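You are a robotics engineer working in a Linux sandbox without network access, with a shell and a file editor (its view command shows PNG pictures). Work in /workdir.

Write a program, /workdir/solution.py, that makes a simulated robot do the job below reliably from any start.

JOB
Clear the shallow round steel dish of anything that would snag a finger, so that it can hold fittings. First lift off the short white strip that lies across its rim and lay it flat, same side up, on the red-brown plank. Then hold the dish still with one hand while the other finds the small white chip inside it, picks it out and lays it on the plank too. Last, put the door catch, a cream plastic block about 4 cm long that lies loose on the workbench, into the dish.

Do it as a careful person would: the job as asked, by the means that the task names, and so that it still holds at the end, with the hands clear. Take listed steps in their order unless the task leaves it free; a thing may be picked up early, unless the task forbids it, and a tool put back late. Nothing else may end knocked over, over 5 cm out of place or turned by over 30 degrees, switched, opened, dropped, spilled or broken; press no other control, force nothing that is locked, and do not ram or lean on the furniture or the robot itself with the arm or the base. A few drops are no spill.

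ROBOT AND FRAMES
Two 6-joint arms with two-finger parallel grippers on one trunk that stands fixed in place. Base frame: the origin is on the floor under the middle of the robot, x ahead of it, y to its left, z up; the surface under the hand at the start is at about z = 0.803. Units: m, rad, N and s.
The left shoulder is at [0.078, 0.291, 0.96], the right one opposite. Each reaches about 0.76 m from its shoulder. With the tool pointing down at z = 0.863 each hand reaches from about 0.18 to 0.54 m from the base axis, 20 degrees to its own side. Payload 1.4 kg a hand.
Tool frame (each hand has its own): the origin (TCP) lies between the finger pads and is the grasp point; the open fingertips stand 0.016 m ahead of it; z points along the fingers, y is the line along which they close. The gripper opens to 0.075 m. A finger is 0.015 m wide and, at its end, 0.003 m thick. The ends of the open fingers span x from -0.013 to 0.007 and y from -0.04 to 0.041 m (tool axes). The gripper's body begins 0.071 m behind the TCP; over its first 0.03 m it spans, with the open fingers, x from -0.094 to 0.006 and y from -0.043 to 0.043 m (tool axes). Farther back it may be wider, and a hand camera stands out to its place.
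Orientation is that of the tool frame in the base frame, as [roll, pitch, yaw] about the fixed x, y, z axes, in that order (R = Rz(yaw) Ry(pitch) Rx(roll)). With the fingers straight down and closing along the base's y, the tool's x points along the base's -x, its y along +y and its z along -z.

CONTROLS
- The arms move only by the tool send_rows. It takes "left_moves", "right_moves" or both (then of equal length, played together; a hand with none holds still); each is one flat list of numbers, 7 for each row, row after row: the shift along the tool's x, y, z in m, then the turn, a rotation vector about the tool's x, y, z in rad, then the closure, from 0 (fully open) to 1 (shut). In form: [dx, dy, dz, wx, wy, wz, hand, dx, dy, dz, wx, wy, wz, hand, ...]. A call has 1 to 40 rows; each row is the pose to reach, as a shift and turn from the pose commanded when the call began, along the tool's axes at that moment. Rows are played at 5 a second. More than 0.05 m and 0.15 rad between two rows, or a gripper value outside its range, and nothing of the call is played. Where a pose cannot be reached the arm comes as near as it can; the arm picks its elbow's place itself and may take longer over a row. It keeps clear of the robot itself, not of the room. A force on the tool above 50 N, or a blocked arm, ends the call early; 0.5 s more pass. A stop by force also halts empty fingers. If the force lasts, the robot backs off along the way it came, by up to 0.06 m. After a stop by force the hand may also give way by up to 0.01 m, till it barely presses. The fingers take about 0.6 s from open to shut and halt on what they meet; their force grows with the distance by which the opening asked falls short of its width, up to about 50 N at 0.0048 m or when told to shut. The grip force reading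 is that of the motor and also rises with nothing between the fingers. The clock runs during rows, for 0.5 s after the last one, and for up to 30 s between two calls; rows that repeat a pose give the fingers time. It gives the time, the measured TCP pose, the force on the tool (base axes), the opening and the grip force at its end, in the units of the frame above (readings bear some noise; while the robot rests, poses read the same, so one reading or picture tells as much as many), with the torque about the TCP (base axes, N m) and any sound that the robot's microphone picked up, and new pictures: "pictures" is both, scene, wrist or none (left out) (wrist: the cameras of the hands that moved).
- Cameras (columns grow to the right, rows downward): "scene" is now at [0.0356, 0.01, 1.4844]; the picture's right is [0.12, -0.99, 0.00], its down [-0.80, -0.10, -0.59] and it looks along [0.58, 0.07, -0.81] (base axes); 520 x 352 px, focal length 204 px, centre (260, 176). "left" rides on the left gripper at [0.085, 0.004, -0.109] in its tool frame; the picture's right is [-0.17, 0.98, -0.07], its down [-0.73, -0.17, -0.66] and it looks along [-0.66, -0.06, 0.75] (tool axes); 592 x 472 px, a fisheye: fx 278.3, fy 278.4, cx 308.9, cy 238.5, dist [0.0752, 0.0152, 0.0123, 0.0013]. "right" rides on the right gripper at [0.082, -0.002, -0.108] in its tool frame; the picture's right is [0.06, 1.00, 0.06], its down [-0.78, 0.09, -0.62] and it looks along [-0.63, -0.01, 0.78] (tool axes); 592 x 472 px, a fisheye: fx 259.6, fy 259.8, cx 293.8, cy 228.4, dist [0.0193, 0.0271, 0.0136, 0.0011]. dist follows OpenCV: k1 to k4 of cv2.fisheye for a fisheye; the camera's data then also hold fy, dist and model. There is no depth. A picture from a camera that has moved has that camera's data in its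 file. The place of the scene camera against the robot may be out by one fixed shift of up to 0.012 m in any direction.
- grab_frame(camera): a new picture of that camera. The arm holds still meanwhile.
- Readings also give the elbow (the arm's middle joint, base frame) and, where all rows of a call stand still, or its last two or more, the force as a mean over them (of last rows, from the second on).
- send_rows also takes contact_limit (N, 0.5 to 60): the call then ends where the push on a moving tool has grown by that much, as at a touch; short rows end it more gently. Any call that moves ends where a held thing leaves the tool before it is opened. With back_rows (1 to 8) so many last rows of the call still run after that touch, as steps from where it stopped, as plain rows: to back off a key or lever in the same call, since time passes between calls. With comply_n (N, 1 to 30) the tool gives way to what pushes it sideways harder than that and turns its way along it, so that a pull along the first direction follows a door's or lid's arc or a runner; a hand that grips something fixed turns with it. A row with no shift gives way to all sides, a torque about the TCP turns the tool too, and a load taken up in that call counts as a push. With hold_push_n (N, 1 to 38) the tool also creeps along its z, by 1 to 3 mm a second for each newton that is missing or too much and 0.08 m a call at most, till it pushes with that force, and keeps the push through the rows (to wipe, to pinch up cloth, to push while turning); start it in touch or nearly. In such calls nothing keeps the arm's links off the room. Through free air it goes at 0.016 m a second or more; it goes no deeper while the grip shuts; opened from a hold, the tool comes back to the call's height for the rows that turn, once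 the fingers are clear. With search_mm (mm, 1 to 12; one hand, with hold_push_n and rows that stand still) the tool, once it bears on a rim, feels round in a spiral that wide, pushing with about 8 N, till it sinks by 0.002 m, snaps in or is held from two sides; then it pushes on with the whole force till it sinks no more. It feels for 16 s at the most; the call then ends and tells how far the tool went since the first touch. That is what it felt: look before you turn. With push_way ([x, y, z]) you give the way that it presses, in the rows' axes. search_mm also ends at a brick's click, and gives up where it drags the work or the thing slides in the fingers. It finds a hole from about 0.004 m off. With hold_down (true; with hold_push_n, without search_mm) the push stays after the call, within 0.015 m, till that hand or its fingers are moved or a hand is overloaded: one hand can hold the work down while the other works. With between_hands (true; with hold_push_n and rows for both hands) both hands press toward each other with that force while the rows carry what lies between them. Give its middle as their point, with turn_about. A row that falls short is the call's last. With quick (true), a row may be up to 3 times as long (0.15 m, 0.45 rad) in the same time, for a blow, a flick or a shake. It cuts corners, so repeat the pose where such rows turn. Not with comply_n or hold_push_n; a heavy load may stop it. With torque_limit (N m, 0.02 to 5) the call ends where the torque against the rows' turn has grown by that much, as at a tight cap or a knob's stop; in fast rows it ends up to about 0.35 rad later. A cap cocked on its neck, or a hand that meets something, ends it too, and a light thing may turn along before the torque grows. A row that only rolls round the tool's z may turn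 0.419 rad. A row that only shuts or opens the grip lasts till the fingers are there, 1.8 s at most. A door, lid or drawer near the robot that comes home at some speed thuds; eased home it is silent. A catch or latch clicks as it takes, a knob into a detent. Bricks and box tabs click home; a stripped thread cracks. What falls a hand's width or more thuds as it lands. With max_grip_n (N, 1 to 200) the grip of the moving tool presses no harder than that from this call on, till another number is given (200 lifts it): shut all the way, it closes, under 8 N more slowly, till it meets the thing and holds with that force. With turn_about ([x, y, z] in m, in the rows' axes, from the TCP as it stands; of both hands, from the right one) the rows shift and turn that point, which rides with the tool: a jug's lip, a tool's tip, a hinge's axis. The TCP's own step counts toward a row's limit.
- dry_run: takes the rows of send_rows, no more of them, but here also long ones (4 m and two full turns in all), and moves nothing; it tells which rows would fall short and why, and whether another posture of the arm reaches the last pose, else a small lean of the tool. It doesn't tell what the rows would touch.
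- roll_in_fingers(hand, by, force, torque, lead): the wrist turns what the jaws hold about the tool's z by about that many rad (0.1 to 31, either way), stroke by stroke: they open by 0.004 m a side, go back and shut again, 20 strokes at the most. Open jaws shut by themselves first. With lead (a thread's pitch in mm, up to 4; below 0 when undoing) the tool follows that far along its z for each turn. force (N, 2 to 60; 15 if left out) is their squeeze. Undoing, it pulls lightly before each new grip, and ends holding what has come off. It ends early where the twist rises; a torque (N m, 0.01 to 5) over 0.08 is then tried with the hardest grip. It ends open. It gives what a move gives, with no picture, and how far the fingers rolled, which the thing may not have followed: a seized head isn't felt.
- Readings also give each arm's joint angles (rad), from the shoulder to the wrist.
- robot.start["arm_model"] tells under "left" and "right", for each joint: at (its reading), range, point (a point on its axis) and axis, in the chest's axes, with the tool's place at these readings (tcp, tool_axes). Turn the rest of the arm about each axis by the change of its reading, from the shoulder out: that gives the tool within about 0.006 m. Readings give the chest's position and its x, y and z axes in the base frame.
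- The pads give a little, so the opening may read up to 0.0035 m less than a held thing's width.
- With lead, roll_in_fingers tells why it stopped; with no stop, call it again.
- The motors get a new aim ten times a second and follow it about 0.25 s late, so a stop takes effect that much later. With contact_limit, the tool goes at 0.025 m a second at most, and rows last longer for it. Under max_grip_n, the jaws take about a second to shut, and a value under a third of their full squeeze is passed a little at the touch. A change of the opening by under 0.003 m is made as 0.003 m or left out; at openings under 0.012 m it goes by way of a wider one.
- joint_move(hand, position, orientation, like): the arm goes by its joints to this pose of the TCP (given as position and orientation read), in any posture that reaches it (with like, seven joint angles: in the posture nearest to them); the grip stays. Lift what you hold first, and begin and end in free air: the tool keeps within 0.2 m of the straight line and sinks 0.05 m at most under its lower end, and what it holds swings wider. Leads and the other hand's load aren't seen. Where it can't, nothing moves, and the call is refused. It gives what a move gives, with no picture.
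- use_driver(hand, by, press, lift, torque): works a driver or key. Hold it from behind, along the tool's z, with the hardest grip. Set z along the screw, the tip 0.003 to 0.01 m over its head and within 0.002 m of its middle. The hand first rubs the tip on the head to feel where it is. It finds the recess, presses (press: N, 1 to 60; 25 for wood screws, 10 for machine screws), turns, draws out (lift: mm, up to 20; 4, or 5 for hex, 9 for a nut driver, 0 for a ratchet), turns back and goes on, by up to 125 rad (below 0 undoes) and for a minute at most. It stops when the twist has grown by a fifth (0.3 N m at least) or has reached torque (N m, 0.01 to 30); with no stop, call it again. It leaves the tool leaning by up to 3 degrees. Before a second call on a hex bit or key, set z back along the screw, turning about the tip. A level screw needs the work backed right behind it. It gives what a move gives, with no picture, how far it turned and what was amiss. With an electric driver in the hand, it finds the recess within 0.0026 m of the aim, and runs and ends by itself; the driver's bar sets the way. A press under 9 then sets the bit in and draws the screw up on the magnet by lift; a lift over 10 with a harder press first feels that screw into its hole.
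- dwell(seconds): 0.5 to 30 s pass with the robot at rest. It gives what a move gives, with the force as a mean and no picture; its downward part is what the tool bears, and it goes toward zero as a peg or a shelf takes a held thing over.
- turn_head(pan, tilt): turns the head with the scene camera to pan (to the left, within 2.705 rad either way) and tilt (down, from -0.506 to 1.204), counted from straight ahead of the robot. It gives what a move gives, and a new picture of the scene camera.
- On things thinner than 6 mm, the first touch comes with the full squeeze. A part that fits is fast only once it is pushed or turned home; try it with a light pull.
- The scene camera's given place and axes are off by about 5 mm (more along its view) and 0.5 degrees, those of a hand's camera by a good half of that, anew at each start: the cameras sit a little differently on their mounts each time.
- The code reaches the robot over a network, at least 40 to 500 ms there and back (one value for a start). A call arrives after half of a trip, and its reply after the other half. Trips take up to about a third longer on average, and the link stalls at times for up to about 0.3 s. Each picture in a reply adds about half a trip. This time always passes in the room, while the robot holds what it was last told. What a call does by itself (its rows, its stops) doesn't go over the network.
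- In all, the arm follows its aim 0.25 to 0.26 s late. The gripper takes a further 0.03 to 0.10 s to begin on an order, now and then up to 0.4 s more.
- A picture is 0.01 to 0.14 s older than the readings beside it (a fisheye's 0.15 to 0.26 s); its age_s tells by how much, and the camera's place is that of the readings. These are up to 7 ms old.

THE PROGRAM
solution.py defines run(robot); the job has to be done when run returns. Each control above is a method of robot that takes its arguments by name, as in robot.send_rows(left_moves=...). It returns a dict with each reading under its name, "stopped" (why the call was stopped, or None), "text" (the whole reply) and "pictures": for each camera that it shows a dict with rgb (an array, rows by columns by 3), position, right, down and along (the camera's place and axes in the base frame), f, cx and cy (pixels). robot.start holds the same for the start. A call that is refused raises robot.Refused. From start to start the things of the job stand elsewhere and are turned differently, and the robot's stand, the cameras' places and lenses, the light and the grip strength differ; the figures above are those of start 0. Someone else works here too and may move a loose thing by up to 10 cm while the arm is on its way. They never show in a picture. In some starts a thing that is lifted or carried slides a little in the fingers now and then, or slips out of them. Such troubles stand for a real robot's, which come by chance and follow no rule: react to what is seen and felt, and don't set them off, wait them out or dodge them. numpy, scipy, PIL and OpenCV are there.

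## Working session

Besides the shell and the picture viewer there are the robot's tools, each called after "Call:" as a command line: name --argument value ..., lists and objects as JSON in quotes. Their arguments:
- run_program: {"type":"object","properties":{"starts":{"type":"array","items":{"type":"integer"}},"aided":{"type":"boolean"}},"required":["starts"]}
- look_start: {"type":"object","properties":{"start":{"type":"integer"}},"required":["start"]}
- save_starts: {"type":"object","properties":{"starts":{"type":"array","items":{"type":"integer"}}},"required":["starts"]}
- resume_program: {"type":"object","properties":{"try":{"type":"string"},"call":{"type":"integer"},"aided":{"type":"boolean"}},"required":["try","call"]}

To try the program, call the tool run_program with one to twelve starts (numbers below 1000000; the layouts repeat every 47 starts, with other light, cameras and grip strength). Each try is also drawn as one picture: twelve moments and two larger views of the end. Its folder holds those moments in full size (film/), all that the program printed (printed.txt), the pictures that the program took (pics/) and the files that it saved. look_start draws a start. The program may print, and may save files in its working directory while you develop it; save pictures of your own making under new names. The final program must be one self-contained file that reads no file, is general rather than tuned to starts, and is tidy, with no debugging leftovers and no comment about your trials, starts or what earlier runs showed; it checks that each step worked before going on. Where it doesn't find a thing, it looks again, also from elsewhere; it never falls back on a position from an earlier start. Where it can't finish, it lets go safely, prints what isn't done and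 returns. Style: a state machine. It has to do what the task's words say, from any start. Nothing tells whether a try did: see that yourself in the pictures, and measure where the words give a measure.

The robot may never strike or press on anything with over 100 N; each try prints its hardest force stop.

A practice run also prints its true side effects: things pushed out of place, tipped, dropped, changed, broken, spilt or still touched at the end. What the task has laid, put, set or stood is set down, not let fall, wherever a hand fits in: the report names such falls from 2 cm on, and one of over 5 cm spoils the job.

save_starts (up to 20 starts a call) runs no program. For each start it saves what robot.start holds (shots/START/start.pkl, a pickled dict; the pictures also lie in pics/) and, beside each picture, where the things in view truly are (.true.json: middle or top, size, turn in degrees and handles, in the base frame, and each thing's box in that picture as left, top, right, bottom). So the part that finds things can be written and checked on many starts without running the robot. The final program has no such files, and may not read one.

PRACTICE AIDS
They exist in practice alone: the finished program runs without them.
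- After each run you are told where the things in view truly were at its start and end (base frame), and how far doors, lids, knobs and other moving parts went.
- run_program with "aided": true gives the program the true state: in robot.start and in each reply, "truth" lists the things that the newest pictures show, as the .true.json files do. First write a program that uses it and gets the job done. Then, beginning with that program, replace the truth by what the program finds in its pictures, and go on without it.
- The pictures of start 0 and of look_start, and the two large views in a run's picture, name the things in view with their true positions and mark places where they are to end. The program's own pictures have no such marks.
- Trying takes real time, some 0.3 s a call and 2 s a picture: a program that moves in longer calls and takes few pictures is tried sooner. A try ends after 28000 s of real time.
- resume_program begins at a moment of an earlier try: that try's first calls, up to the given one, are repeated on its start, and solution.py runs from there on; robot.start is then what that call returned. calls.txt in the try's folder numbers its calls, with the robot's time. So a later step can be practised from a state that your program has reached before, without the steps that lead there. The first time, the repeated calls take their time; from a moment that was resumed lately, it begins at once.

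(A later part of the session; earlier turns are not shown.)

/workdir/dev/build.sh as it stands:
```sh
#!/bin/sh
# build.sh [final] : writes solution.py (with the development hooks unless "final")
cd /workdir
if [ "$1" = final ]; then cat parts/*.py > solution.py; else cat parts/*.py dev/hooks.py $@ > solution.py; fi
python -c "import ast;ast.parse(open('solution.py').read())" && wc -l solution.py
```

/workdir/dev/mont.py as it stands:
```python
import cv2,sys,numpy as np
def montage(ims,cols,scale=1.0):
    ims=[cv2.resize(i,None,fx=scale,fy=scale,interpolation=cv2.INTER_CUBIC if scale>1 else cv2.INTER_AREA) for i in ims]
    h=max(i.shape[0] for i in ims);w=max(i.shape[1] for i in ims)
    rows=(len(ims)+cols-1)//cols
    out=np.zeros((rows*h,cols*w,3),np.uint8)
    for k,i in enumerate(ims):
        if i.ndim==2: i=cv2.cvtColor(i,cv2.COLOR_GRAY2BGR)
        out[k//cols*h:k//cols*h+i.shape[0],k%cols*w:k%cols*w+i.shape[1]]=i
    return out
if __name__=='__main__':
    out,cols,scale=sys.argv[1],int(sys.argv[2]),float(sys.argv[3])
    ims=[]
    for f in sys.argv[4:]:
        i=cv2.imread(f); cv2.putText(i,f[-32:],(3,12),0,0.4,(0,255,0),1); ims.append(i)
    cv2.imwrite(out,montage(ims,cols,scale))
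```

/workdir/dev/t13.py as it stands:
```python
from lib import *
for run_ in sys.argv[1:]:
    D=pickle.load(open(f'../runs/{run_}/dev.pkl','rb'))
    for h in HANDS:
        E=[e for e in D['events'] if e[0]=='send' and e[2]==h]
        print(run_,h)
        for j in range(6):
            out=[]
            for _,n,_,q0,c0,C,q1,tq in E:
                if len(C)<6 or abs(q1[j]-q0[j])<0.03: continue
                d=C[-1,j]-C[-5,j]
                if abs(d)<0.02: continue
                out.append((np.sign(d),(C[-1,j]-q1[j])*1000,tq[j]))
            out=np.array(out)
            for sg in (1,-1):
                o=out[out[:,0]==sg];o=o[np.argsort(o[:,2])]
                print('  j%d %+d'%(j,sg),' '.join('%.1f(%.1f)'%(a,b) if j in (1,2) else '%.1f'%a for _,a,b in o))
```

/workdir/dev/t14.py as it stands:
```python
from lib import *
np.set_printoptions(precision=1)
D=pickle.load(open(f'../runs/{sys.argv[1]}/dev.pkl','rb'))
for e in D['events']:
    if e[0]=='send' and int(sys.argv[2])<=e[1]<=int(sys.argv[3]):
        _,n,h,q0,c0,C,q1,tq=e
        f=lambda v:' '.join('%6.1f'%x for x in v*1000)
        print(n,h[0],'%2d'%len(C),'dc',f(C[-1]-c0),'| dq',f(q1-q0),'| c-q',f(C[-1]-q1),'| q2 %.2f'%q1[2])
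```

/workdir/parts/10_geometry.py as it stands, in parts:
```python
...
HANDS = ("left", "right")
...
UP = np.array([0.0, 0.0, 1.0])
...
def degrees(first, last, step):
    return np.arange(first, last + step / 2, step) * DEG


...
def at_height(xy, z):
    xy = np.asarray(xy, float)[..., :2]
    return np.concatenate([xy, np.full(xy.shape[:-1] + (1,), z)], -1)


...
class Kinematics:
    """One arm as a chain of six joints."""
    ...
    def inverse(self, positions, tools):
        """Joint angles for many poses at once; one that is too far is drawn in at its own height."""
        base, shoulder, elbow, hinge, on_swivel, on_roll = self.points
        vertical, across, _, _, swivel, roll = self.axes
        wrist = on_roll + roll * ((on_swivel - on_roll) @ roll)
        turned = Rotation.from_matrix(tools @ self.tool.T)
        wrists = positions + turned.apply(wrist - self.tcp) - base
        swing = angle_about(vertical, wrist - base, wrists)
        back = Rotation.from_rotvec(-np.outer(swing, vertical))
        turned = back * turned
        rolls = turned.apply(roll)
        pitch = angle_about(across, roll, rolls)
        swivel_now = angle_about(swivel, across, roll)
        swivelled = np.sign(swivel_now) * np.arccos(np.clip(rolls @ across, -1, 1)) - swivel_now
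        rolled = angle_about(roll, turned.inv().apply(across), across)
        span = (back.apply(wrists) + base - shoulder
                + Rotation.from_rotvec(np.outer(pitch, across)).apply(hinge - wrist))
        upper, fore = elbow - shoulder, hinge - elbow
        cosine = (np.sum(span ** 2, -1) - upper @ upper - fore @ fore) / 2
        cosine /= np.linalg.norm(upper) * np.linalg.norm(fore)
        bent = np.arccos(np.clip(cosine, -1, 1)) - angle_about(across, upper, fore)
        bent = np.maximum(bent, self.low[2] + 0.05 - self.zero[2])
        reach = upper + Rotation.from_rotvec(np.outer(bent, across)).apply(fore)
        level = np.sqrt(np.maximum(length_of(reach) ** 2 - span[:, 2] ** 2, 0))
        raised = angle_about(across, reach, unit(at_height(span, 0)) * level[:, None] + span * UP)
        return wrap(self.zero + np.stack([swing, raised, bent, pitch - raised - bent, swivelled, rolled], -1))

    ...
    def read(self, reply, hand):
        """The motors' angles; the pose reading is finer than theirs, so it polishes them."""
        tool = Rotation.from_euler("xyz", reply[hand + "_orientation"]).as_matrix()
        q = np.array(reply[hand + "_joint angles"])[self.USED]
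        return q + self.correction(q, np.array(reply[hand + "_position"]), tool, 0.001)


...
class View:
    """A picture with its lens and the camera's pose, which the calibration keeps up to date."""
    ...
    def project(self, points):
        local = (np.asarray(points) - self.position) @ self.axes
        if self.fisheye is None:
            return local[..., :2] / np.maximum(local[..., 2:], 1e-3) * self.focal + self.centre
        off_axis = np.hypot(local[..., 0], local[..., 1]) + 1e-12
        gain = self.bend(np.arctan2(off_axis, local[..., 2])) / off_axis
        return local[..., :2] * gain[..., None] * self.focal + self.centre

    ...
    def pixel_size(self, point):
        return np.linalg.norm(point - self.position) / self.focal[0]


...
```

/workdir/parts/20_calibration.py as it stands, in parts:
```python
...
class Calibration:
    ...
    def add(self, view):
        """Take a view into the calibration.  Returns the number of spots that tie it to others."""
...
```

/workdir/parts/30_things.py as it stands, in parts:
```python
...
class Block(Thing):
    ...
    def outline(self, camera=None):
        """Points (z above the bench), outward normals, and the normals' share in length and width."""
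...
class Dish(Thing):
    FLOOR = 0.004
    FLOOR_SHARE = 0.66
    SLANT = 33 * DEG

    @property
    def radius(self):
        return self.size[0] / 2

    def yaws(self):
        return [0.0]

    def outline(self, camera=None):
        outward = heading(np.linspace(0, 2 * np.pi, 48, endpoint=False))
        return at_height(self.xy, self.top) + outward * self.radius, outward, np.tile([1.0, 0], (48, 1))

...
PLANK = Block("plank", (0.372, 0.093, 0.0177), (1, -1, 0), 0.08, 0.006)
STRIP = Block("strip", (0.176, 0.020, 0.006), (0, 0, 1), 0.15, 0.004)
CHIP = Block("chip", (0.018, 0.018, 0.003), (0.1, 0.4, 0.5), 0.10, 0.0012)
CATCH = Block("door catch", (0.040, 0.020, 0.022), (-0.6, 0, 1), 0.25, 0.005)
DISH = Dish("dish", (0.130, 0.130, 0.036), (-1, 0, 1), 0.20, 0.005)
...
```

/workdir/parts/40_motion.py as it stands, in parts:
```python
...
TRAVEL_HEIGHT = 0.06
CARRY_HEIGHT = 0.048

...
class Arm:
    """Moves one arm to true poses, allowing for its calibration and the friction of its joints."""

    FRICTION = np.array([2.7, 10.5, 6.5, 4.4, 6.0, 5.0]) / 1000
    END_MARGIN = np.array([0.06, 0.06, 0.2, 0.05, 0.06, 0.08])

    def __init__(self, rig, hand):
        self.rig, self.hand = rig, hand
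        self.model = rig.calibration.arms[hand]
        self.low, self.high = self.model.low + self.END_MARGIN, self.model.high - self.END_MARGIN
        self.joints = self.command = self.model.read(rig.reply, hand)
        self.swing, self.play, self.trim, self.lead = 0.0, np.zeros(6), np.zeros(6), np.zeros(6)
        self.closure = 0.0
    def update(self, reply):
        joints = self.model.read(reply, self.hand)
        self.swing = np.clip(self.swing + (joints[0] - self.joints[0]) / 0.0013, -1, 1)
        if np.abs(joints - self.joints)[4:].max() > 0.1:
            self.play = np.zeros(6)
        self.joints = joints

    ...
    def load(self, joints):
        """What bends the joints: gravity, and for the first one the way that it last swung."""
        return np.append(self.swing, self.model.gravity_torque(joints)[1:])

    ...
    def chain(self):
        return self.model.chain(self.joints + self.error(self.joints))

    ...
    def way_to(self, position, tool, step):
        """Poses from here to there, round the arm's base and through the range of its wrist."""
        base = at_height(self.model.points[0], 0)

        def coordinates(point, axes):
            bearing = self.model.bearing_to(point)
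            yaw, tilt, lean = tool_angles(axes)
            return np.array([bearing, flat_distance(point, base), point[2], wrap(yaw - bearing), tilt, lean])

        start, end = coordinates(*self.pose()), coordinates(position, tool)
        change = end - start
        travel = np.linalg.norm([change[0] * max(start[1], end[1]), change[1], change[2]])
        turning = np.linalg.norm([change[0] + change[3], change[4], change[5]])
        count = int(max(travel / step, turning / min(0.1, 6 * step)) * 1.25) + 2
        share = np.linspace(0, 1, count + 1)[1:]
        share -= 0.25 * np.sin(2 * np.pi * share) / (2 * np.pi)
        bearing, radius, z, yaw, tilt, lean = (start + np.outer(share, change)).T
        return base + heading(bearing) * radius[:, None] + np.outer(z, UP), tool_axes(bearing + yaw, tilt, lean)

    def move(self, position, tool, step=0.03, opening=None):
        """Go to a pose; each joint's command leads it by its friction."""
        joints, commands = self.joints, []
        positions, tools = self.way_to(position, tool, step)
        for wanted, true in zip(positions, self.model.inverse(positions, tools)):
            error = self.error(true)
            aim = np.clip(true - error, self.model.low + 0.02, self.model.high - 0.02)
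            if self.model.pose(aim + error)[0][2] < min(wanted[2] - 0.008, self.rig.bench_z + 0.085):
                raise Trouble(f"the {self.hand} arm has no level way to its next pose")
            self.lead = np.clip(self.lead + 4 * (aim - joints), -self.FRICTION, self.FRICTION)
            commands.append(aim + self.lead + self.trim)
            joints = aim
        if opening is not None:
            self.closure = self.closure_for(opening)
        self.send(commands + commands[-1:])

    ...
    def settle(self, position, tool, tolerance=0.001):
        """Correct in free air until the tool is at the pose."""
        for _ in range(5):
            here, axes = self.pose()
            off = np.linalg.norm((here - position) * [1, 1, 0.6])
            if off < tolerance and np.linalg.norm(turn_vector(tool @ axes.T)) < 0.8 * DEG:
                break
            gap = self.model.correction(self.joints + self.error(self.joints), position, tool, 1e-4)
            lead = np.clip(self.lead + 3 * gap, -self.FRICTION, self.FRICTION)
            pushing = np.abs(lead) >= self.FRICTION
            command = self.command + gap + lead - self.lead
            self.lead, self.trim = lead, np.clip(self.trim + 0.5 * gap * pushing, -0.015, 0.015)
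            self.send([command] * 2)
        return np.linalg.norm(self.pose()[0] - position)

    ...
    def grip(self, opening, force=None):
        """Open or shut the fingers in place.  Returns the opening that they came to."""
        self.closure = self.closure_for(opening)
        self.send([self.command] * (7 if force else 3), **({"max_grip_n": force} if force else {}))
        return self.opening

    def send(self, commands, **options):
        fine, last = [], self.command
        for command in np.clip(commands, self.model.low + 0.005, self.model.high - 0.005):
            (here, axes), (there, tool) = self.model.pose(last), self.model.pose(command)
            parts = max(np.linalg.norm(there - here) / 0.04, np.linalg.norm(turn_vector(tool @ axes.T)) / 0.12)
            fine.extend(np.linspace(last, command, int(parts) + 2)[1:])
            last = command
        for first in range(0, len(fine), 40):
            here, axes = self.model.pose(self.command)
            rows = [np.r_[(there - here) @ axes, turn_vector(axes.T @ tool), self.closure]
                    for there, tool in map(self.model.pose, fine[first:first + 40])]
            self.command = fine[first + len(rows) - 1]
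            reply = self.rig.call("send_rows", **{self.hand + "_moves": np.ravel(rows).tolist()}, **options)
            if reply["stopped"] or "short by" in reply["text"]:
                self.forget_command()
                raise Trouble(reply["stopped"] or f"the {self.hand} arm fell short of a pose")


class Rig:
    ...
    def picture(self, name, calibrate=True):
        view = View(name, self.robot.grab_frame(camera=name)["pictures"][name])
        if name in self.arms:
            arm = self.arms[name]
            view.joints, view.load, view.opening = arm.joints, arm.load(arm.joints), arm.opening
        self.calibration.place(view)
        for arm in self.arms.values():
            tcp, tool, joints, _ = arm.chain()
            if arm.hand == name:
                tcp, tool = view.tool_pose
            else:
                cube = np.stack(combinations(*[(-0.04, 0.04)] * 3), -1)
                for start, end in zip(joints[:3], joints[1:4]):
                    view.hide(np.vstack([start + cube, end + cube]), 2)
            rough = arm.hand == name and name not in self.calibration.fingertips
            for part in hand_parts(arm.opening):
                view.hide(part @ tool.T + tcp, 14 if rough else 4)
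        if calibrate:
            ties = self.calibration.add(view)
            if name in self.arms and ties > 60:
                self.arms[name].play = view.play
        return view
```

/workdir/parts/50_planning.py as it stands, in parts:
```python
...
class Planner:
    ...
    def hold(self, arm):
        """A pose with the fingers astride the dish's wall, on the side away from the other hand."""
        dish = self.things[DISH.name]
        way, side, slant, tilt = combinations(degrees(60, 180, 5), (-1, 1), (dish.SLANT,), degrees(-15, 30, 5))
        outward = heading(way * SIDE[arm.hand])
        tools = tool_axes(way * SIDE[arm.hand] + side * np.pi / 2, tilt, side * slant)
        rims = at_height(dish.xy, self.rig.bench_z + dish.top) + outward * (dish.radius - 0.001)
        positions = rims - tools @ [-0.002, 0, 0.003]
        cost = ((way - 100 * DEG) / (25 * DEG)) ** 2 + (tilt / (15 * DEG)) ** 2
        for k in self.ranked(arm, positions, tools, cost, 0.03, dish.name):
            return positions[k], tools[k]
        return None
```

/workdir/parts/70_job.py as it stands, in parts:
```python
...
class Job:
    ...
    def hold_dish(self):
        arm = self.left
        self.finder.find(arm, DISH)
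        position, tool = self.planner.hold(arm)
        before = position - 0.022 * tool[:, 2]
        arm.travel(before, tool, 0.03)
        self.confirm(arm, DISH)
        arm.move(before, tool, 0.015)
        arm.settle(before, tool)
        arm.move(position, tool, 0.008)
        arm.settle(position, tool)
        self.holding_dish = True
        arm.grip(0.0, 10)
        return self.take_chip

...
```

```bash
cd /workdir && python - <<'EOF'
p='parts/40_motion.py';s=open(p).read()
s=s.replace('''        count = int(max(travel / step, turning / min(0.1, 6 * step)) * 1.25) + 2
        share = np.linspace(0, 1, count + 1)[1:]
        share -= 0.25 * np.sin(2 * np.pi * share) / (2 * np.pi)
''','''        rows = np.arange(1, int(max(travel / step, turning / min(0.11, 6 * step))) + 6)
        speed = np.minimum(np.minimum(rows / 4, (rows[::-1] / 6) ** 1.5), 1)
        share = np.cumsum(speed) / speed.sum()
''')
s=s.replace("self.send(commands + commands[-1:])","self.send(commands + commands[-1:] * 3)")
s=s.replace("self.send([command] * 2)","self.send([(self.command + command) / 2] + [command] * 5)")
s=s.replace("[0.06, 0.06, 0.2, 0.05","[0.06, 0.06, 0.22, 0.05")
s=s.replace("CARRY_HEIGHT = 0.048","CARRY_HEIGHT = 0.05")
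s=s.replace('''    def send(self''','''    def ease_shut(self, opening):
        """Close step by step, so that a thin thing is met without a jolt."""
        for wider in (0.012, 0.007, 0.0035, 0.0):
            self.grip(opening + wider)

    def send(self''')
s=s.replace('''            ties = self.calibration.add(view)
            if name in self.arms and ties > 60:
''','''            self.calibration.add(view)
            if name in self.arms:
''')
open(p,'w').write(s)
p='parts/10_geometry.py';s=open(p).read()
s=s.replace("self.low[2] + 0.05 - self.zero[2]","self.low[2] + 0.16 - self.zero[2]")
open(p,'w').write(s)
p='parts/30_things.py';s=open(p).read()
s=s.replace("SLANT = 33","SLANT = 28")
open(p,'w').write(s)
p='parts/50_planning.py';s=open(p).read()
s=s.replace("degrees(60, 180, 5), (-1, 1), (dish","degrees(77, 181, 26), (-1, 1), (dish")
open(p,'w').write(s)
p='parts/70_job.py';s=open(p).read()
s=s.replace("arm.grip(0.0, 10)","arm.ease_shut(0.0015)")
open(p,'w').write(s)
EOF
dev/build.sh
```

```text
1492 solution.py
```

Call:
run_program --starts '[1,7,3,13]' --aided true

```text
start 1: the program ran to its end; ended at 255 s after 117 calls; force stops 0; side effects: none; picture: runs/008_start1/film.png
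truly, at the start (base frame, m): short trim strip middle [0.489, -0.009, 0.837], turned 94.0 degrees; hardwood plank middle [0.574, -0.303, 0.808], turned -13.0 degrees; steel parts dish middle [0.489, -0.009, 0.817], turned 94.0 degrees; plastic chip middle [0.491, -0.032, 0.805], turned 94.0 degrees; door catch middle [0.354, 0.211, 0.809], turned -95.0 degrees
truly, at the end (base frame, m): short trim strip middle [0.57, -0.301, 0.819], turned -12.0 degrees; hardwood plank middle [0.574, -0.303, 0.808], turned -13.0 degrees; steel parts dish middle [0.485, -0.008, 0.817], turned 90.0 degrees; plastic chip middle [0.437, -0.271, 0.818], turned 31.0 degrees; door catch middle [0.354, 0.211, 0.809], turned -95.0 degrees; refill bottle middle [0.743, 0.347, 0.873], turned -167.0 degrees; bottle cap middle [0.743, 0.347, 0.943], turned -167.0 degrees; steel tube offcut middle [0.868, -0.115, 0.823], turned 144.0 degrees
take_catch: the door catch has moved

start 7: the program ran to its end; ended at 285 s after 125 calls; force stops 0; side effects: none; picture: runs/008_start7/film.png
truly, at the start (base frame, m): short trim strip middle [0.619, 0.057, 0.833], turned 93.0 degrees; hardwood plank middle [0.533, -0.237, 0.804], turned -142.0 degrees; steel parts dish middle [0.619, 0.057, 0.813], turned 93.0 degrees; plastic chip middle [0.62, 0.034, 0.801], turned 93.0 degrees; door catch middle [0.476, 0.211, 0.807], turned 113.0 degrees
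truly, at the end (base frame, m): short trim strip middle [0.498, -0.267, 0.815], turned 39.0 degrees; hardwood plank middle [0.533, -0.236, 0.804], turned -142.0 degrees; steel parts dish middle [0.616, 0.057, 0.813], turned 90.0 degrees; plastic chip middle [0.605, -0.182, 0.814], turned 103.0 degrees; screw tub middle [0.679, -0.554, 0.838], turned 66.0 degrees; steel tube offcut middle [0.996, -0.056, 0.838], turned 94.0 degrees
take_catch: the left arm fell short of a pose

start 3: the program ran to its end; ended at 346 s after 147 calls; force stops 0; side effects: none; picture: runs/008_start3/film.png
truly, at the start (base frame, m): short trim strip middle [0.458, -0.06, 0.839], turned 84.0 degrees; hardwood plank middle [0.393, -0.356, 0.81], turned 96.0 degrees; steel parts dish middle [0.458, -0.06, 0.818], turned 84.0 degrees; plastic chip middle [0.455, -0.083, 0.806], turned 84.0 degrees; door catch middle [0.457, 0.127, 0.813], turned -32.0 degrees
truly, at the end (base frame, m): short trim strip middle [0.394, -0.357, 0.821], turned -84.0 degrees; hardwood plank middle [0.396, -0.356, 0.81], turned 96.0 degrees; steel parts dish middle [0.462, -0.06, 0.818], turned 87.0 degrees; plastic chip middle [0.412, -0.487, 0.82], turned -39.0 degrees; door catch middle [0.462, -0.05, 0.817], turned 51.0 degrees; screw tub middle [0.395, -0.65, 0.844], turned 79.0 degrees; yellow duster middle [0.305, -0.877, 0.802], its own corners [[0.433, -1.019, 0.802], [0.448, -0.759, 0.802], [0.185, -0.741, 0.802], [0.171, -1.001, 0.802]], 100% lying open
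truly, parts that move: blower trigger slides from 0 (shut) to 7 (open) mm: -0 at the start, -0 to -0 on the way, -0 at the end; battery release button slides from 0 (shut) to 4 (open) mm: -0 at the start, -0 to -0 on the way, -0 at the end

start 13: the program ran to its end; ended at 289 s after 117 calls; force stops 0; side effects: dish is still touched; picture: runs/008_start13/film.png
truly, at the start (base frame, m): short trim strip middle [0.563, 0.081, 0.849], turned 96.0 degrees; hardwood plank middle [0.57, -0.211, 0.818], turned -62.0 degrees; steel parts dish middle [0.563, 0.081, 0.827], turned 96.0 degrees; plastic chip middle [0.566, 0.057, 0.815], turned 96.0 degrees; door catch middle [0.474, 0.283, 0.821], turned 132.0 degrees; screw tub middle [0.602, -0.513, 0.852], turned 76.0 degrees; refill bottle middle [0.742, 0.49, 0.883], turned -138.0 degrees; bottle cap middle [0.742, 0.49, 0.952], turned -138.0 degrees
truly, at the end (base frame, m): short trim strip middle [0.567, -0.205, 0.829], turned -62.0 degrees; hardwood plank middle [0.572, -0.211, 0.818], turned -62.0 degrees; steel parts dish middle [0.56, 0.077, 0.829], turned 92.0 degrees; plastic chip middle [0.561, 0.048, 0.815], turned 89.0 degrees; door catch middle [0.474, 0.283, 0.821], turned 132.0 degrees; edge band strip middle [0.88, 0.128, 0.815], turned 136.0 degrees; sanding pad middle [0.892, 0.194, 0.826], turned 115.0 degrees; steel tube offcut middle [0.925, -0.063, 0.835], turned 124.0 degrees; refill bottle middle [0.742, 0.49, 0.883], turned -138.0 degrees; bottle cap middle [0.742, 0.49, 0.952], turned -138.0 degrees; steel rule middle [0.981, 0.173, 0.882], turned 168.0 degrees
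take_chip: the chip is not in the fingers
```

```bash
cd /workdir; sed -n '/== hold_dish/,$p' runs/008_start13/dev.txt | grep -v "pic \|cand" | cut -c1-150; echo ======; tail -12 runs/008_start1/dev.txt | cut -c1-170; echo =====; tail -9 runs/008_start7/dev.txt | cut -c1-400; for s in 1 3 7; do echo == $s; sed -n '/== hold_dish/,/== lay_chip/p' runs/008_start$s/dev.txt | grep "grip\|TRUTH\|still" | cut -c1-110; done
```

```text
== hold_dish  call 83 cpu 10
   #84 move l to [330. 290.] h 164.2 ang [-0. 15.  0.] err [-1.1  1.8 -0.9] [0.1 0.4 0.5] F [-2.9, 0.6, -1.1] w 75.0 t 216
   #85 move l to [560.  152.6] h 137.2 ang [ 55.7  -0.  -30. ] err [-0.3  2.  -0.7] [ 0.1  0.4 -0.1] F [-4.9, 0.8, -0.4] w 75.0 t 221
   #87 move l to [560.4  85.2] h 105.1 ang [ 75.7  -0.  -15. ] err [0.8 1.  1.8] [-0.1 -0.   0.1] F [-5.5, 2.3, -1.7] w 75.0 t 224
   FOUND dish xy [568.7  69.3] yaw -0.0 size [135.4 135.4  37.5] foot 0.0  ERR [  5.7 -11.7] yaw -6.0
   #89 move l to [549.1 145.3] h 78.8 ang [ 13.   0. -28.] err [-0.6 -3.2  1.1] [ 0.  -0.3 -0.1] F [-7.1, -0.3, -0.2] w 30.0 t 229
      still dish True before 0.97 0.88 after 0.99 0.88 shift [-2.5  2.5]
   #91 move l to [549.1 145.3] h 42.7 ang [ 13.   0. -28.] err [1.3 2.3 2.8] [ 0.2 -0.5  0.1] F [3.2, 0.0, 1.5] w 30.0 t 233
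   #95 settle l to [549.1 145.3] h 42.7 ang [ 13.   0. -28.] err [-0.2  0.   0.6] [ 0.1  0.2 -0.1] F [-5.5, 0.7, -0.1] w 30.0 t 241
   #96 move l to [551.5 135.3] h 23.3 ang [ 13.   0. -28.] err [-1.2  0.7  1.2] [ 0.2  0.2 -0.1] F [-2.6, 0.8, 0.4] w 30.0 t 243
   #99 settle l to [551.5 135.3] h 23.3 ang [ 13.   0. -28.] err [ 0.7 -0.3 -0.4] [ 0.1 -0.3 -0. ] F [6.7, -0.6, -0.3] w 30.0 t 250
   #100 grip l [0.0135] w 13.0 gf 0.1 F [6.1, 0.2, -0.5] at [552.4 134.8 847.2]
      TRUTH chip [0.566, 0.056, 0.815] 96.0 tilt 0 [0.813, 0.816] 
   #101 grip l [0.0085] w 8.1 gf 0.1 F [6.7, -0.4, -0.8] at [552.5 134.8 846.7]
      TRUTH dish [0.563, 0.079, 0.828] 95.0 tilt 1 [0.808, 0.848] 
      TRUTH chip [0.565, 0.055, 0.815] 95.0 tilt 1 [0.813, 0.817] 
   #102 grip l [0.005] w 4.3 gf 0.4 F [-1.4, 0.3, -0.9] at [552.2 135.  848. ]
      TRUTH dish [0.56, 0.077, 0.829] 93.0 tilt 2 [0.807, 0.851] 
      TRUTH chip [0.561, 0.052, 0.816] 88.0 tilt 2 [0.813, 0.818] 
   #103 grip l [0.0015] w 2.8 gf 13.6 F [7.5, -0.1, 0.4] at [552.1 133.8 849. ]
== take_chip  call 103 cpu 11
   #104 move r to [550.5 -14.1] h 138.2 ang [-64.   0.  30.] err [-0.4 -0.8  2.5] [ 0.3  0.2 -0. ] F [-5.2, -3.1, -2.5] w 74.9 t 260
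   #106 move r to [517.9  58.6] h 125.6 ang [-64.1  10.   30. ] err [1.1 2.5 4.3] [0.8 0.1 0.2] F [-2.8, -2.7, -0.8] w 74.9 t 263
   FOUND dish xy [565.   66.8] yaw 0.0 size [137.6 137.6  38.1] foot 0.0  ERR [  5.  -10.2] yaw -3.0
   FOUND chip xy [566.4  41.1] yaw -2.8 size [18.2 18.2  3. ] foot 4.0  ERR [  5.4 -10.9] yaw -0.8
   #108 move r to [556.7  41.5] h 59.8 ang [-2.8 36.   0. ] err [-7.9 -4.4 -5.2] [ 0.4  0.3 -0.2] F [2.9, 3.4, 1.1] w 27.0 t 269
      still chip True before 0.94 1.00 after 0.65 1.00 shift [-0.8  0.4]
   #110 move r to [556.7  41.5] h 12.8 ang [-2.8 36.   0. ] err [-0.7  1.   0.6] [-0.1  0.3  0.1] F [-5.4, -5.9, -0.5] w 27.0 t 272
      TRUTH chip [0.561, 0.052, 0.815] 88.0 tilt 2 [0.813, 0.817] 
      TRUTH dish [0.56, 0.077, 0.829] 92.0 tilt 2 [0.807, 0.85] 
      TRUTH chip [0.56, 0.052, 0.815] 88.0 tilt 2 [0.813, 0.817] 
   #115 settle r to [556.7  41.5] h 12.8 ang [-2.8 36.   0. ] err [2.9 0.4 6.4] [ 0.4 -0.6 -0.1] F [-3.1, -3.3, 0.5] w 27.0 t 282
   #116 move r to [556.7  41.5] h 0.8 ang [-2.8 36.   0. ] err [1.7 0.4 3.9] [ 0.3 -0.4 -0.1] F [0.1, -0.4, -0.3] w 27.0 t 285
      TRUTH chip [0.561, 0.048, 0.815] 89.0 tilt 2 [0.813, 0.817] 
   #117 grip r [0.0, 20.0] w 0.1 gf 0.0 F [-4.7, -5.1, -0.4] at [559.4  42.2 837.6]
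!! TROUBLE take_chip Trouble('the chip is not in the fingers')
======
   FOUND dish xy [477.4  -4.8] yaw -0.0 size [129.7 129.7  35.9] foot 0.0  ERR [-7.6  3.2] yaw -0.0
   #112 move l to [410.4 252.1] h 114.5 ang [44.4 -0.   0. ] err [-2.1 -3.  -0.8] [-0.   0.6 -0.7] F [2.7, -0.9, -0.1] w 75.0 t 248
   #113 pic left ties 271 bench 799.9 play [-0.03, -0.02, -0.01, -0.06, -0.29, 0.11]
      cand [113] door catch 1.00 [347. 215.] -4 f0 | 1.00 [347. 215.] -4 f0
   #114 move l to [381.1 193.6] h 96.3 ang [43.4 -0.  15. ] err [ 0.1  3.2 -0.5] [0.1 0.4 0.1] F [-4.9, 1.4, -0.4] w 75.0 t 251
   #115 pic left ties 269 bench 800.0 play [0.02, -0.1, -0.08, -0.09, 0.04, 0.21]
      cand [115] door catch 0.86 [347. 215.] -3 f0 | 0.19 [354. 203.] 84 f0
   FOUND door catch xy [346.9 214.6] yaw -4.2 size [38.  19.5 22. ] foot 0.0  ERR [-7.1  3.6] yaw 0.8
   #116 move l to [346.6 214.6] h 59.8 ang [-4.2 15.   0. ] err [-1.3  0.6 -1.5] [ 0.5  0.7 -0.5] F [3.6, -2.6, 0.5] w 37.0 t 255
   #117 pic left ties 234 bench 800.7 play [0.14, 0.1, 0.09, -0.1, -0.17, -0.09]
      still door catch False before 0.57 1.00 after 0.27 1.00 shift [13.7  0.2]
!! TROUBLE take_catch Trouble('the door catch has moved')
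=====
   #120 move l to [330. 290.] h 179.5 ang [-0. 15.  0.] err [1.  1.3 0.7] [0.1 0.5 0.2] F [-1.6, 0.5, 0.0] w 75.0 t 274
   #121 move l to [ 479.4 -172.6] h 93.5 ang [-145.7   10.    45. ] err [ 0.1 -1.5  1. ] [-0.1 -0.2  0. ] F [-3.7, 5.3, 1.3] w 75.0 t 280
   #122 pic left ties 29 bench 792.3 play [-0.07, 0.05, 0.04, 0.08, 0.56, -0.13]
      cand [122] door catch 0.29 [ 563. -225.] 40 f18 | 0.17 [ 520. -247.] 5 f18
   #123 move l to [ 377.6 -244.3] h 93.2 ang [-157.   10.   45.] err [-1.  -1.3 -0.2] [-0.1 -0.1 -0.1] F [0.6, -2.5, -0.4] w 75.0 t 284
   #124 pic left ties 0 bench 792.3 play [0.0, 0.0, 0.0, 0.0, 0.0, 0.0]
      cand [124] door catch 0.36 [ 462. -302.] 66 f18 | 0.35 [ 468. -298.] 68 f18
   #125 NOTE None ['left hand out of reach, approached as far as the arm can: row 1 (row 1: the arm would meet the other arm; short by 0.003 m and 0.017 rad)']
!! TROUBLE take_catch Trouble('the left arm fell short of a pose')
== 1
      still dish True before 1.00 0.85 after 1.00 0.85 shift [-0.9  2. ]
   #79 grip l [0.0135] w 13.7 gf 0.1 F [0.9, -0.8, 0.0] at [462.9  58.2 835.7]
      TRUTH dish [0.489, -0.008, 0.817] 94.0 tilt 0 [0.799, 0.834] 
   #80 grip l [0.0085] w 9.5 gf 0.1 F [2.1, -2.2, -0.1] at [462.9  58.1 835.8]
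      TRUTH dish [0.488, -0.006, 0.817] 93.0 tilt 0 [0.799, 0.834] 
      TRUTH chip [0.489, -0.029, 0.805] 92.0 tilt 0 [0.803, 0.806] 
   #81 grip l [0.005] w 4.8 gf 0.0 F [-1.7, 0.3, -0.7] at [462.3  58.9 836.1]
      TRUTH dish [0.485, -0.008, 0.817] 91.0 tilt 1 [0.798, 0.836] 
      TRUTH chip [0.486, -0.03, 0.805] 91.0 tilt 1 [0.803, 0.807] 
   #82 grip l [0.0015] w 2.7 gf 8.5 F [-0.3, -0.1, 0.1] at [462.4  57.1 836.8]
      TRUTH dish [0.485, -0.008, 0.817] 90.0 tilt 1 [0.798, 0.836] 
      TRUTH chip [0.486, -0.03, 0.805] 90.0 tilt 1 [0.803, 0.807] 
      still chip True before 0.76 1.00 after 0.74 1.00 shift [-1.  -0.5]
      TRUTH chip [0.486, -0.03, 0.805] 91.0 tilt 1 [0.803, 0.807] 
      TRUTH chip [0.489, -0.03, 0.805] 89.0 tilt 1 [0.803, 0.807] 
   #93 grip r [0.0, 20.0] w 18.3 gf 16.4 F [-4.1, -0.2, 1.5] at [480.7 -31.9 821.2]
      TRUTH chip [0.486, -0.031, 0.846] 89.0 tilt 1 [0.845, 0.848] 
== 3
      still dish True before 1.00 0.88 after 1.00 0.88 shift [-0.8  1.4]
   #69 grip l [0.0135] w 13.3 gf 0.2 F [-3.0, 1.5, 0.5] at [439.8  -4.1 837. ]
   #70 grip l [0.0085] w 8.6 gf 0.0 F [-2.8, 1.8, -0.6] at [439.7  -4.1 837. ]
      TRUTH dish [0.458, -0.059, 0.818] 84.0 tilt 0 [0.801, 0.836] 
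      TRUTH chip [0.456, -0.082, 0.806] 84.0 tilt 0 [0.805, 0.808] 
   #71 grip l [0.005] w 5.9 gf 0.1 F [-4.2, 1.9, 0.7] at [439.9  -4.4 837.2]
      TRUTH dish [0.461, -0.061, 0.82] 86.0 tilt 2 [0.8, 0.839] 
      TRUTH chip [0.459, -0.084, 0.807] 89.0 tilt 2 [0.805, 0.809] 
   #72 grip l [0.0015] w 3.5 gf 11.8 F [-3.7, 2.2, 0.8] at [441.3  -7.2 839.3]
      TRUTH dish [0.462, -0.061, 0.82] 86.0 tilt 2 [0.8, 0.839] 
      TRUTH dish [0.462, -0.061, 0.82] 86.0 tilt 1 [0.8, 0.839] 
      TRUTH chip [0.459, -0.084, 0.807] 89.0 tilt 1 [0.805, 0.809] 
      TRUTH dish [0.462, -0.061, 0.819] 86.0 tilt 1 [0.8, 0.839] 
      TRUTH chip [0.46, -0.084, 0.807] 89.0 tilt 1 [0.805, 0.809] 
      still chip True before 1.00 1.00 after 1.00 1.00 shift [ 0.  -0.6]
      TRUTH chip [0.46, -0.083, 0.807] 89.0 tilt 1 [0.805, 0.809] 
      TRUTH dish [0.462, -0.061, 0.819] 87.0 tilt 1 [0.8, 0.839] 
   #101 grip r [0.0, 20.0] w 15.6 gf 16.4 F [-2.6, -1.2, 1.9] at [455.6 -94.5 821.8]
      TRUTH chip [0.459, -0.084, 0.848] 89.0 tilt 2 [0.846, 0.85] 
== 7
      still dish True before 0.96 0.92 after 1.00 0.94 shift [-1.7  1.6]
   #85 grip l [0.0135] w 13.3 gf 0.0 F [-2.2, 0.6, 0.5] at [611.1 119.4 830.4]
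   #86 grip l [0.0085] w 8.7 gf 0.1 F [-4.1, 1.0, 0.9] at [611.2 119.3 830.4]
      TRUTH dish [0.618, 0.058, 0.813] 92.0 tilt 0 [0.795, 0.83] 
      TRUTH chip [0.619, 0.035, 0.801] 92.0 tilt 0 [0.799, 0.802] 
   #87 grip l [0.005] w 5.3 gf 0.0 F [-5.5, 2.0, -0.1] at [610.5 119.  829.7]
      TRUTH dish [0.617, 0.058, 0.813] 91.0 tilt 1 [0.795, 0.832] 
      TRUTH chip [0.619, 0.035, 0.801] 92.0 tilt 1 [0.799, 0.803] 
   #88 grip l [0.0015] w 2.6 gf 10.3 F [-8.2, 1.7, 0.1] at [610.8 118.3 830.8]
      TRUTH dish [0.617, 0.057, 0.813] 91.0 tilt 1 [0.795, 0.832] 
      TRUTH chip [0.618, 0.035, 0.801] 92.0 tilt 1 [0.799, 0.803] 
      still chip True before 1.00 0.72 after 1.00 0.68 shift [-1.3  0.3]
      TRUTH dish [0.617, 0.057, 0.813] 90.0 tilt 1 [0.795, 0.832] 
      TRUTH dish [0.616, 0.057, 0.813] 91.0 tilt 1 [0.795, 0.832] 
      TRUTH chip [0.622, 0.035, 0.801] 99.0 tilt 1 [0.8, 0.803] 
   #98 grip r [0.0, 20.0] w 17.3 gf 17.0 F [2.8, 2.5, 1.9] at [621.4  34.2 812.1]
      TRUTH dish [0.616, 0.057, 0.813] 90.0 tilt 1 [0.795, 0.832] 
      TRUTH chip [0.62, 0.034, 0.848] 99.0 tilt 0 [0.847, 0.85] 
```

```bash
cd /workdir/dev && sed -i 's/C\[-5,j\]/C[-9,j]/; s/len(C)<6/len(C)<10/' t13.py && python t13.py 008_start7 008_start13 | grep -v "j[045]"
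```

```text
008_start7 left
  j1 +1 10.4(8.0) 10.6(10.5) 13.1(10.6) 13.5(11.4) 13.8(11.5) 20.4(12.4)
  j1 -1 -9.4(4.0) -5.2(4.6) -9.2(4.6) -17.3(8.7) -14.3(10.1) -17.8(10.5) -14.0(11.0) -18.6(12.1) -19.3(12.1)
  j2 +1 7.5(4.9) 9.8(5.1) 10.5(5.2) 8.2(5.3) 3.3(5.3) 6.7(5.5) -14.1(5.5) 7.2(5.5) 13.4(5.5) 13.5(5.6) 0.6(5.6) 15.1(5.8)
  j2 -1 -8.6(5.1) -10.0(5.2) -18.0(5.5) -21.9(5.5) -3.4(5.6) -2.5(5.6) -8.7(5.8)
  j3 +1 0.6 6.3 3.9 2.0 8.1 15.8 0.9
  j3 -1 -7.2 -11.8 -11.4 -10.0 -5.0 -5.8 -5.3 4.9 -4.4 -2.2 -16.2 0.9
008_start7 right
  j1 +1 13.5(8.0) 10.2(9.5) 16.9(10.5) 11.0(10.5) 11.8(11.1) 7.9(11.1) 18.9(11.7) 19.8(11.7) 18.4(11.9) 11.0(12.0) 1.8(13.0)
  j1 -1 -5.1(4.7) -11.2(6.6) -15.5(6.8) -15.5(8.7) -8.6(10.0) -19.6(10.4) -14.7(10.4) -12.9(10.5) -12.7(10.6) -7.7(11.1)
  j2 +1 7.3(4.6) -6.2(4.8) 12.0(5.0) 2.0(5.0) 0.2(5.2) 8.3(5.3) 1.1(5.5) 1.8(5.5) 12.0(5.6) -12.6(5.6) 1.0(5.8) 4.9(5.8) 8.9(5.8)
  j2 -1 -12.1(4.8) -9.4(4.9) -5.3(4.9) -5.9(5.1) -9.9(5.2) -20.3(5.3) -21.2(5.5) -6.0(5.5) -3.8(5.6) -18.3(5.6) -12.4(5.8)
  j3 +1 2.8 4.6 6.5 6.5 7.4 13.9 11.4 2.3 11.8 8.9 6.9 12.9
  j3 -1 3.9 -8.9 -4.6 -5.7 -12.1 -4.5 -12.0 -10.5 -7.2 -21.7 -13.4 -18.8 1.8 -5.6 -5.6 -0.0 -7.8
008_start13 left
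  j1 +1 14.2(8.0) 5.5(10.0) 16.8(10.6) 7.5(11.3) 26.4(11.9)
  j1 -1 -7.5(4.6) -7.5(4.7) -10.0(8.7) -18.1(10.1) -14.7(10.6)
  j2 +1 10.4(4.9) 6.9(5.1) 6.0(5.1) 4.4(5.1) 7.1(5.2) 11.0(5.3) -0.5(5.6) 2.3(5.8)
  j2 -1 0.3(4.9) -19.9(5.0) -33.1(5.1) -20.7(5.2) 5.1(5.2) 1.3(5.5)
  j3 +1 -0.5 7.3 20.6 17.5 1.8 11.6 -4.0
  j3 -1 -7.3 -11.6 -3.1 -4.3 -9.1 -6.9 -10.7 -15.4 -4.0 -5.2
008_start13 right
  j1 +1 16.6(8.0) 9.2(8.7) 13.8(9.4) 9.2(10.6) 16.5(10.7) 15.8(11.0) 20.1(11.0) 8.5(11.2) 7.3(11.2) 24.2(11.4) 19.2(11.8) -2.4(12.6) 19.8(12.7) -2.3(12.8)
  j1 -1 -8.6(4.7) -12.4(4.7) -16.3(8.8) -13.3(9.1) -13.5(9.9) -20.2(10.1) -19.7(10.3) -15.3(10.6) -19.0(10.8)
  j2 +1 12.5(4.9) -8.1(4.9) 3.7(5.2) 6.6(5.2) 7.2(5.3) -0.1(5.3) 9.8(5.3) -1.0(5.4) -5.3(5.7) 8.5(5.7) 9.8(5.7) 9.0(5.8)
  j2 -1 -38.0(4.9) -10.2(4.9) -21.5(4.9) -2.5(5.1) -10.6(5.2) -18.1(5.2) -16.4(5.3) -8.4(5.3) -3.4(5.6) -21.9(5.6) 4.3(5.6) -27.7(5.7) -16.1(5.7)
  j3 +1 4.9 23.8 12.7 12.7 4.1 3.8 1.6 -0.1 8.3 5.0 0.2 14.4 12.9
  j3 -1 7.1 -6.7 0.1 -3.7 -5.1 -1.6 0.9 1.0 -2.6 2.1 -1.3 -22.3 4.1 1.9 -4.6 3.6 -10.3 -8.8
```

```bash
cd /workdir/dev && cat > t15.py <<'EOF'
from lib import *
from scipy.optimize import least_squares
np.set_printoptions(precision=1)
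data=[]
for run_ in sys.argv[1:]:
    D=pickle.load(open(f'../runs/{run_}/dev.pkl','rb'));st=pickle.load(open('/workdir/shots/%s/start.pkl'%run_.split('start')[1],'rb'))
    for h in HANDS:
        K=Kinematics(st,h);E=[e for e in D['events'] if e[0]=='send' and e[2]==h]
        rows=[]
        for _,n,_,q0,c0,C,q1,tq in E:
            tcp,R,pts,ax=K.chain(q1);J=np.vstack([np.cross(ax,tcp-pts).T,0.2*ax.T])
            rows.append((n,q0,C,q1,tq,J,tcp))
        data.append((run_,h,rows))
def pred(F,rows,off):
    out=[];q=rows[0][1]
    for n,q0,C,q1,tq,J,tcp in rows:
        f=F[:6].copy();f[1]+=F[6]*(tq[1]-10)
        for c in C: q=np.clip(q,c-f,c+f)
        out.append(J@(q1-q)-np.r_[off[:3]+np.cross(off[3:],tcp-rows[0][6]),.2*off[3:]])
    return np.array(out)*1000
for run_,h,rows in data:
    F0=np.array([4,14,8,6,6,6,1.2])/1000
    r=least_squares(lambda x:np.r_[pred(x[:7],rows,x[7:]).ravel(),x[7:]*100],np.r_[F0,np.zeros(6)],loss='soft_l1',x_scale=.001)
    e=pred(r.x[:7],rows,r.x[7:]);e0=pred(F0,rows,np.zeros(6))
    print(run_,h,r.x[:7]*1000,r.x[7:]*1000,'rms',np.sqrt((e**2).mean(0))[:3],'fixed',np.sqrt((e0**2).mean(0))[:3])
    print('   big',[(rw[0],np.round(x[:3],0).tolist()) for rw,x in zip(rows,e) if np.abs(x[:3]).max()>3.5])
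EOF
python t15.py 008_start1 008_start3 008_start7 008_start13; python t14.py 008_start13 104 117
```

```text
008_start1 left [ 4.2 12.8  6.   3.6  5.1  3.1  0.8] [-0.5  0.1 -0.4  2.5  2.8  0.7] rms [1.  0.7 0.7] fixed [1.5 1.  1.8]
   big []
008_start1 right [ 3.8 12.7  5.8  2.9  5.1  4.8  0.6] [-0.  -0.1 -0.5  0.5  2.8  0.2] rms [0.9 0.8 1.8] fixed [1.  1.  2.3]
   big [(47, [-1.0, -0.0, -4.0]), (48, [1.0, 1.0, 5.0]), (50, [2.0, 2.0, 4.0]), (51, [1.0, 1.0, 6.0]), (52, [1.0, 2.0, 4.0])]
008_start3 left [ 2.5 12.4  5.7  4.3  5.2  4.8  0.7] [-0.3  0.2 -0.6  1.2  2.   0.8] rms [0.9 0.8 1.5] fixed [1.2 1.1 2.1]
   big [(134, [-1.0, 1.0, -6.0])]
008_start3 right [ 3.2 13.9  6.7  4.5  3.4  4.2  1.2] [-0.   0.1 -0.8 -0.4  3.1  0.7] rms [0.8 0.7 1.1] fixed [1.1 0.9 1.5]
   big []
008_start7 left [ 2.8 13.9  6.4  3.7  4.1  6.   1.2] [-0.3 -0.3 -0.1 -0.8  3.4  0.5] rms [12.1  0.9  6.5] fixed [12.   1.3  6.5]
   big [(20, [-1.0, -4.0, -2.0]), (82, [2.0, 0.0, 4.0]), (112, [-0.0, -1.0, -6.0]), (125, [73.0, -2.0, -38.0])]
008_start7 right [ 3.  12.6  5.3  4.4  4.8  2.9  0.4] [-0.5  0.1 -0.4 -1.   1.9 -1.8] rms [0.8 0.8 2.1] fixed [1.1 1.2 3.2]
   big [(50, [-1.0, -1.0, -8.0]), (52, [-2.0, 1.0, -4.0]), (53, [1.0, 2.0, 5.0]), (93, [1.0, 0.0, -4.0]), (99, [1.0, 1.0, 4.0])]
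008_start13 left [ 3.2 11.5  4.7  4.1  5.1  5.   0.8] [-0.4  0.6 -0.6  2.2  1.8  2.4] rms [0.8 1.  1.7] fixed [1.1 1.6 2.1]
   big [(91, [2.0, 1.0, 5.0]), (93, [1.0, 0.0, 5.0])]
008_start13 right [ 2.9 11.   4.4  3.8  4.1  5.4  0.7] [-0.4  0.1 -1.   0.   2.1 -0.1] rms [1.1 1.  4.2] fixed [1.3 1.2 4.9]
   big [(65, [-2.0, -1.0, -10.0]), (66, [1.0, 0.0, 9.0]), (67, [-1.0, -1.0, -10.0]), (68, [2.0, 1.0, 5.0]), (69, [-2.0, -0.0, -4.0]), (73, [3.0, -0.0, 10.0]), (108, [0.0, -0.0, -8.0]), (111, [3.0, 1.0, 11.0]), (112, [2.0, 2.0, 10.0]), (114, [-1.0, -0.0, -4.0]), (115, [1.0, 2.0, 5.0]), (117, [1.0, 0.0, 8.0])]
104 r 15 dc  381.2  107.7 -132.8 -236.6  -37.8  -96.2 | dq  374.8   78.1 -118.3 -230.8  -34.2  -85.7 | c-q    6.4   16.5  -16.1   -4.6   -1.5   -3.8 | q2 1.04
106 r 10 dc  221.7   79.3 -113.3   88.1  284.8  214.6 | dq  223.3   87.3 -133.7   83.3  273.7  203.7 | c-q    4.8    8.5    4.3    0.2    9.6    7.1 | q2 0.90
108 r 19 dc   -1.8  340.5 -430.8   58.5  119.0 -1159.6 | dq   -0.0  351.4 -417.0   54.5  123.6 -1143.8 | c-q    3.0   -2.4   -9.4    4.1    4.9   -8.8 | q2 0.49
110 r 10 dc    0.6   69.6   60.0 -116.0    1.6    2.2 | dq    2.0   69.4   21.7  -89.6    2.2   -2.6 | c-q    1.5   -2.3   28.8  -22.3    4.4   -4.1 | q2 0.51
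111 r  6 dc   -7.2  -33.9   29.6  -21.1    0.8   -0.6 | dq   -4.0   -7.7  -12.7   -0.9    0.9   -0.4 | c-q   -1.6  -28.5   71.1  -42.6    4.3   -4.3 | q2 0.49
112 r  6 dc   -2.9   -5.8   43.2  -20.7   -0.3   -0.2 | dq   -0.5  -26.6   91.0  -50.9    0.3   -0.8 | c-q   -4.0   -7.6   23.4  -12.3    3.7   -3.7 | q2 0.59
113 r  6 dc   -2.4   34.5  -45.1   29.0   -2.0   -0.0 | dq   -3.4   11.8   -3.9    3.3   -0.9   -0.8 | c-q   -3.1   15.0  -17.9   13.4    2.5   -2.9 | q2 0.58
114 r  6 dc    3.9    2.0  -29.0   17.7    1.6    3.4 | dq    0.5   10.8  -38.2   26.5   -0.9    0.9 | c-q    0.4    6.2   -8.7    4.6    5.1   -0.4 | q2 0.54
115 r  6 dc    3.9  -18.1    1.5  -12.4    1.9    0.9 | dq    3.3   -4.4  -21.0    4.3    1.8    0.0 | c-q    1.0   -7.4   13.8  -12.1    5.2    0.5 | q2 0.52
116 r 11 dc    2.8   -2.8   54.0  -47.1   -2.4   -0.0 | dq    1.2   -8.4   73.2  -61.0   -0.2    0.1 | c-q    2.6   -1.8   -5.3    1.9    3.0    0.4 | q2 0.60
117 r  7 dc    0.0    0.0    0.0    0.0    0.0    0.0 | dq    0.2   -4.0  -14.3   11.9    4.2    1.6 | c-q    2.3    2.1    8.9  -10.1   -1.2   -1.2 | q2 0.58
```

```bash
cd /workdir/dev && cat >> lib.py <<'EOF'
def load_run(name):
    D=pickle.load(open(f'/workdir/runs/{name}/dev.pkl','rb'));V={}
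    for d in D['views']:
        v=View.__new__(View);vars(v).update(d)
        v.rgb=cv2.imread('/workdir/runs/%s/pics/%03d_%s.png'%(name,v.number,v.name))[...,::-1].copy()
        v.logs=np.log(cv2.GaussianBlur(v.rgb.astype(np.float32),(0,0),0.6)+10)
        v.free=np.unpackbits(d['free'])[:v.rgb.shape[0]*v.rgb.shape[1]].reshape(v.rgb.shape[:2]);V[v.number]=v
    D['V']=V;D['z']=D['values'][0];F=[]
    for e in D['events']:
        if e[0]=='found':
            t=copy.copy({k.name:k for k in (DISH,PLANK,STRIP,CHIP,CATCH)}[e[2]['name']]);t.xy,t.yaw,t.size,t.foot=[e[2][k] for k in ('xy','yaw','size','foot')];F.append((e[1],t))
    D['F']=F
    return D
def crop(v,t,z,size=300,draw=True,span=None):
    mid=at_height(t.xy,z+t.top);c=v.project(mid);h=(span or max(t.size[0]*.9,.03))/v.pixel_size(mid);k=size/2/h
    M=np.array([[k,0,size/2-k*c[0]],[0,k,size/2-k*c[1]]]);im=cv2.warpAffine(v.rgb,M,(size,size),flags=cv2.INTER_CUBIC)[...,::-1].copy()
    if draw:
        for p in v.project(t.outline(v.position-z*UP)[0]+z*UP): cv2.circle(im,np.round((p-c)*k+size/2).astype(int).tolist(),1,(0,255,0),-1)
    cv2.putText(im,str(v.number),(3,14),0,.5,(0,255,255),1)
    return im
def sheet(ims,cols,out):
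    ims=ims+[np.zeros_like(ims[0])]*(-len(ims)%cols)
    cv2.imwrite(out,np.vstack([np.hstack(ims[i:i+cols]) for i in range(0,len(ims),cols)]))
EOF
ls ../runs/008_start1/pics | tail -4; cat > t16.py <<'EOF'
from lib import *
ims=[]
for r in ('008_start1','008_start3'):
    D=load_run(r)
    for n,t in D['F']:
        if t.name==CATCH.name:
            for k in [k for k in D['V'] if k<=n][-2:]+[k for k in D['V'] if k>n][:1]: ims.append(crop(D['V'][k],t,D['z']))
for r in ('008_start1','008_start13','008_start7','008_start3'):
    D=load_run(r);n,t=[f for f in D['F'] if f[1].name=='chip'][0]
    for k in [k for k in D['V'] if k<=n][-1:]+[k for k in D['V'] if k>n][:1]: ims.append(crop(D['V'][k],t,D['z'],draw=False,span=.05))
sheet(ims,4,'../view/a1.png')
EOF
python t16.py
```

```text
142_left.json
142_left.png
144_left.json
144_left.png[ WARN:0@0.188] global loadsave.cpp:275 findDecoder imread_('/workdir/runs/008_start1/pics/006_scene.png'): can't open/read file: check file path/integrity
Traceback (most recent call last):
  File "/workdir/dev/t16.py", line 4, in <module>
    D=load_run(r)
  File "/workdir/dev/lib.py", line 35, in load_run
    v.rgb=cv2.imread('/workdir/runs/%s/pics/%03d_%s.png'%(name,v.number,v.name))[...,::-1].copy()
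          ~~~~~~~~~~~~~~~~~~~~~~~~~~~~~~~~~~~~~~~~~~~~~~~~~~~~~~~~~~~~~~~~~~~~~~^^^^^^^^^^
TypeError: 'NoneType' object is not subscriptable
```

View /workdir/view/a1.png

```text
The path /workdir/view/a1.png does not exist. Please provide a valid path.
```

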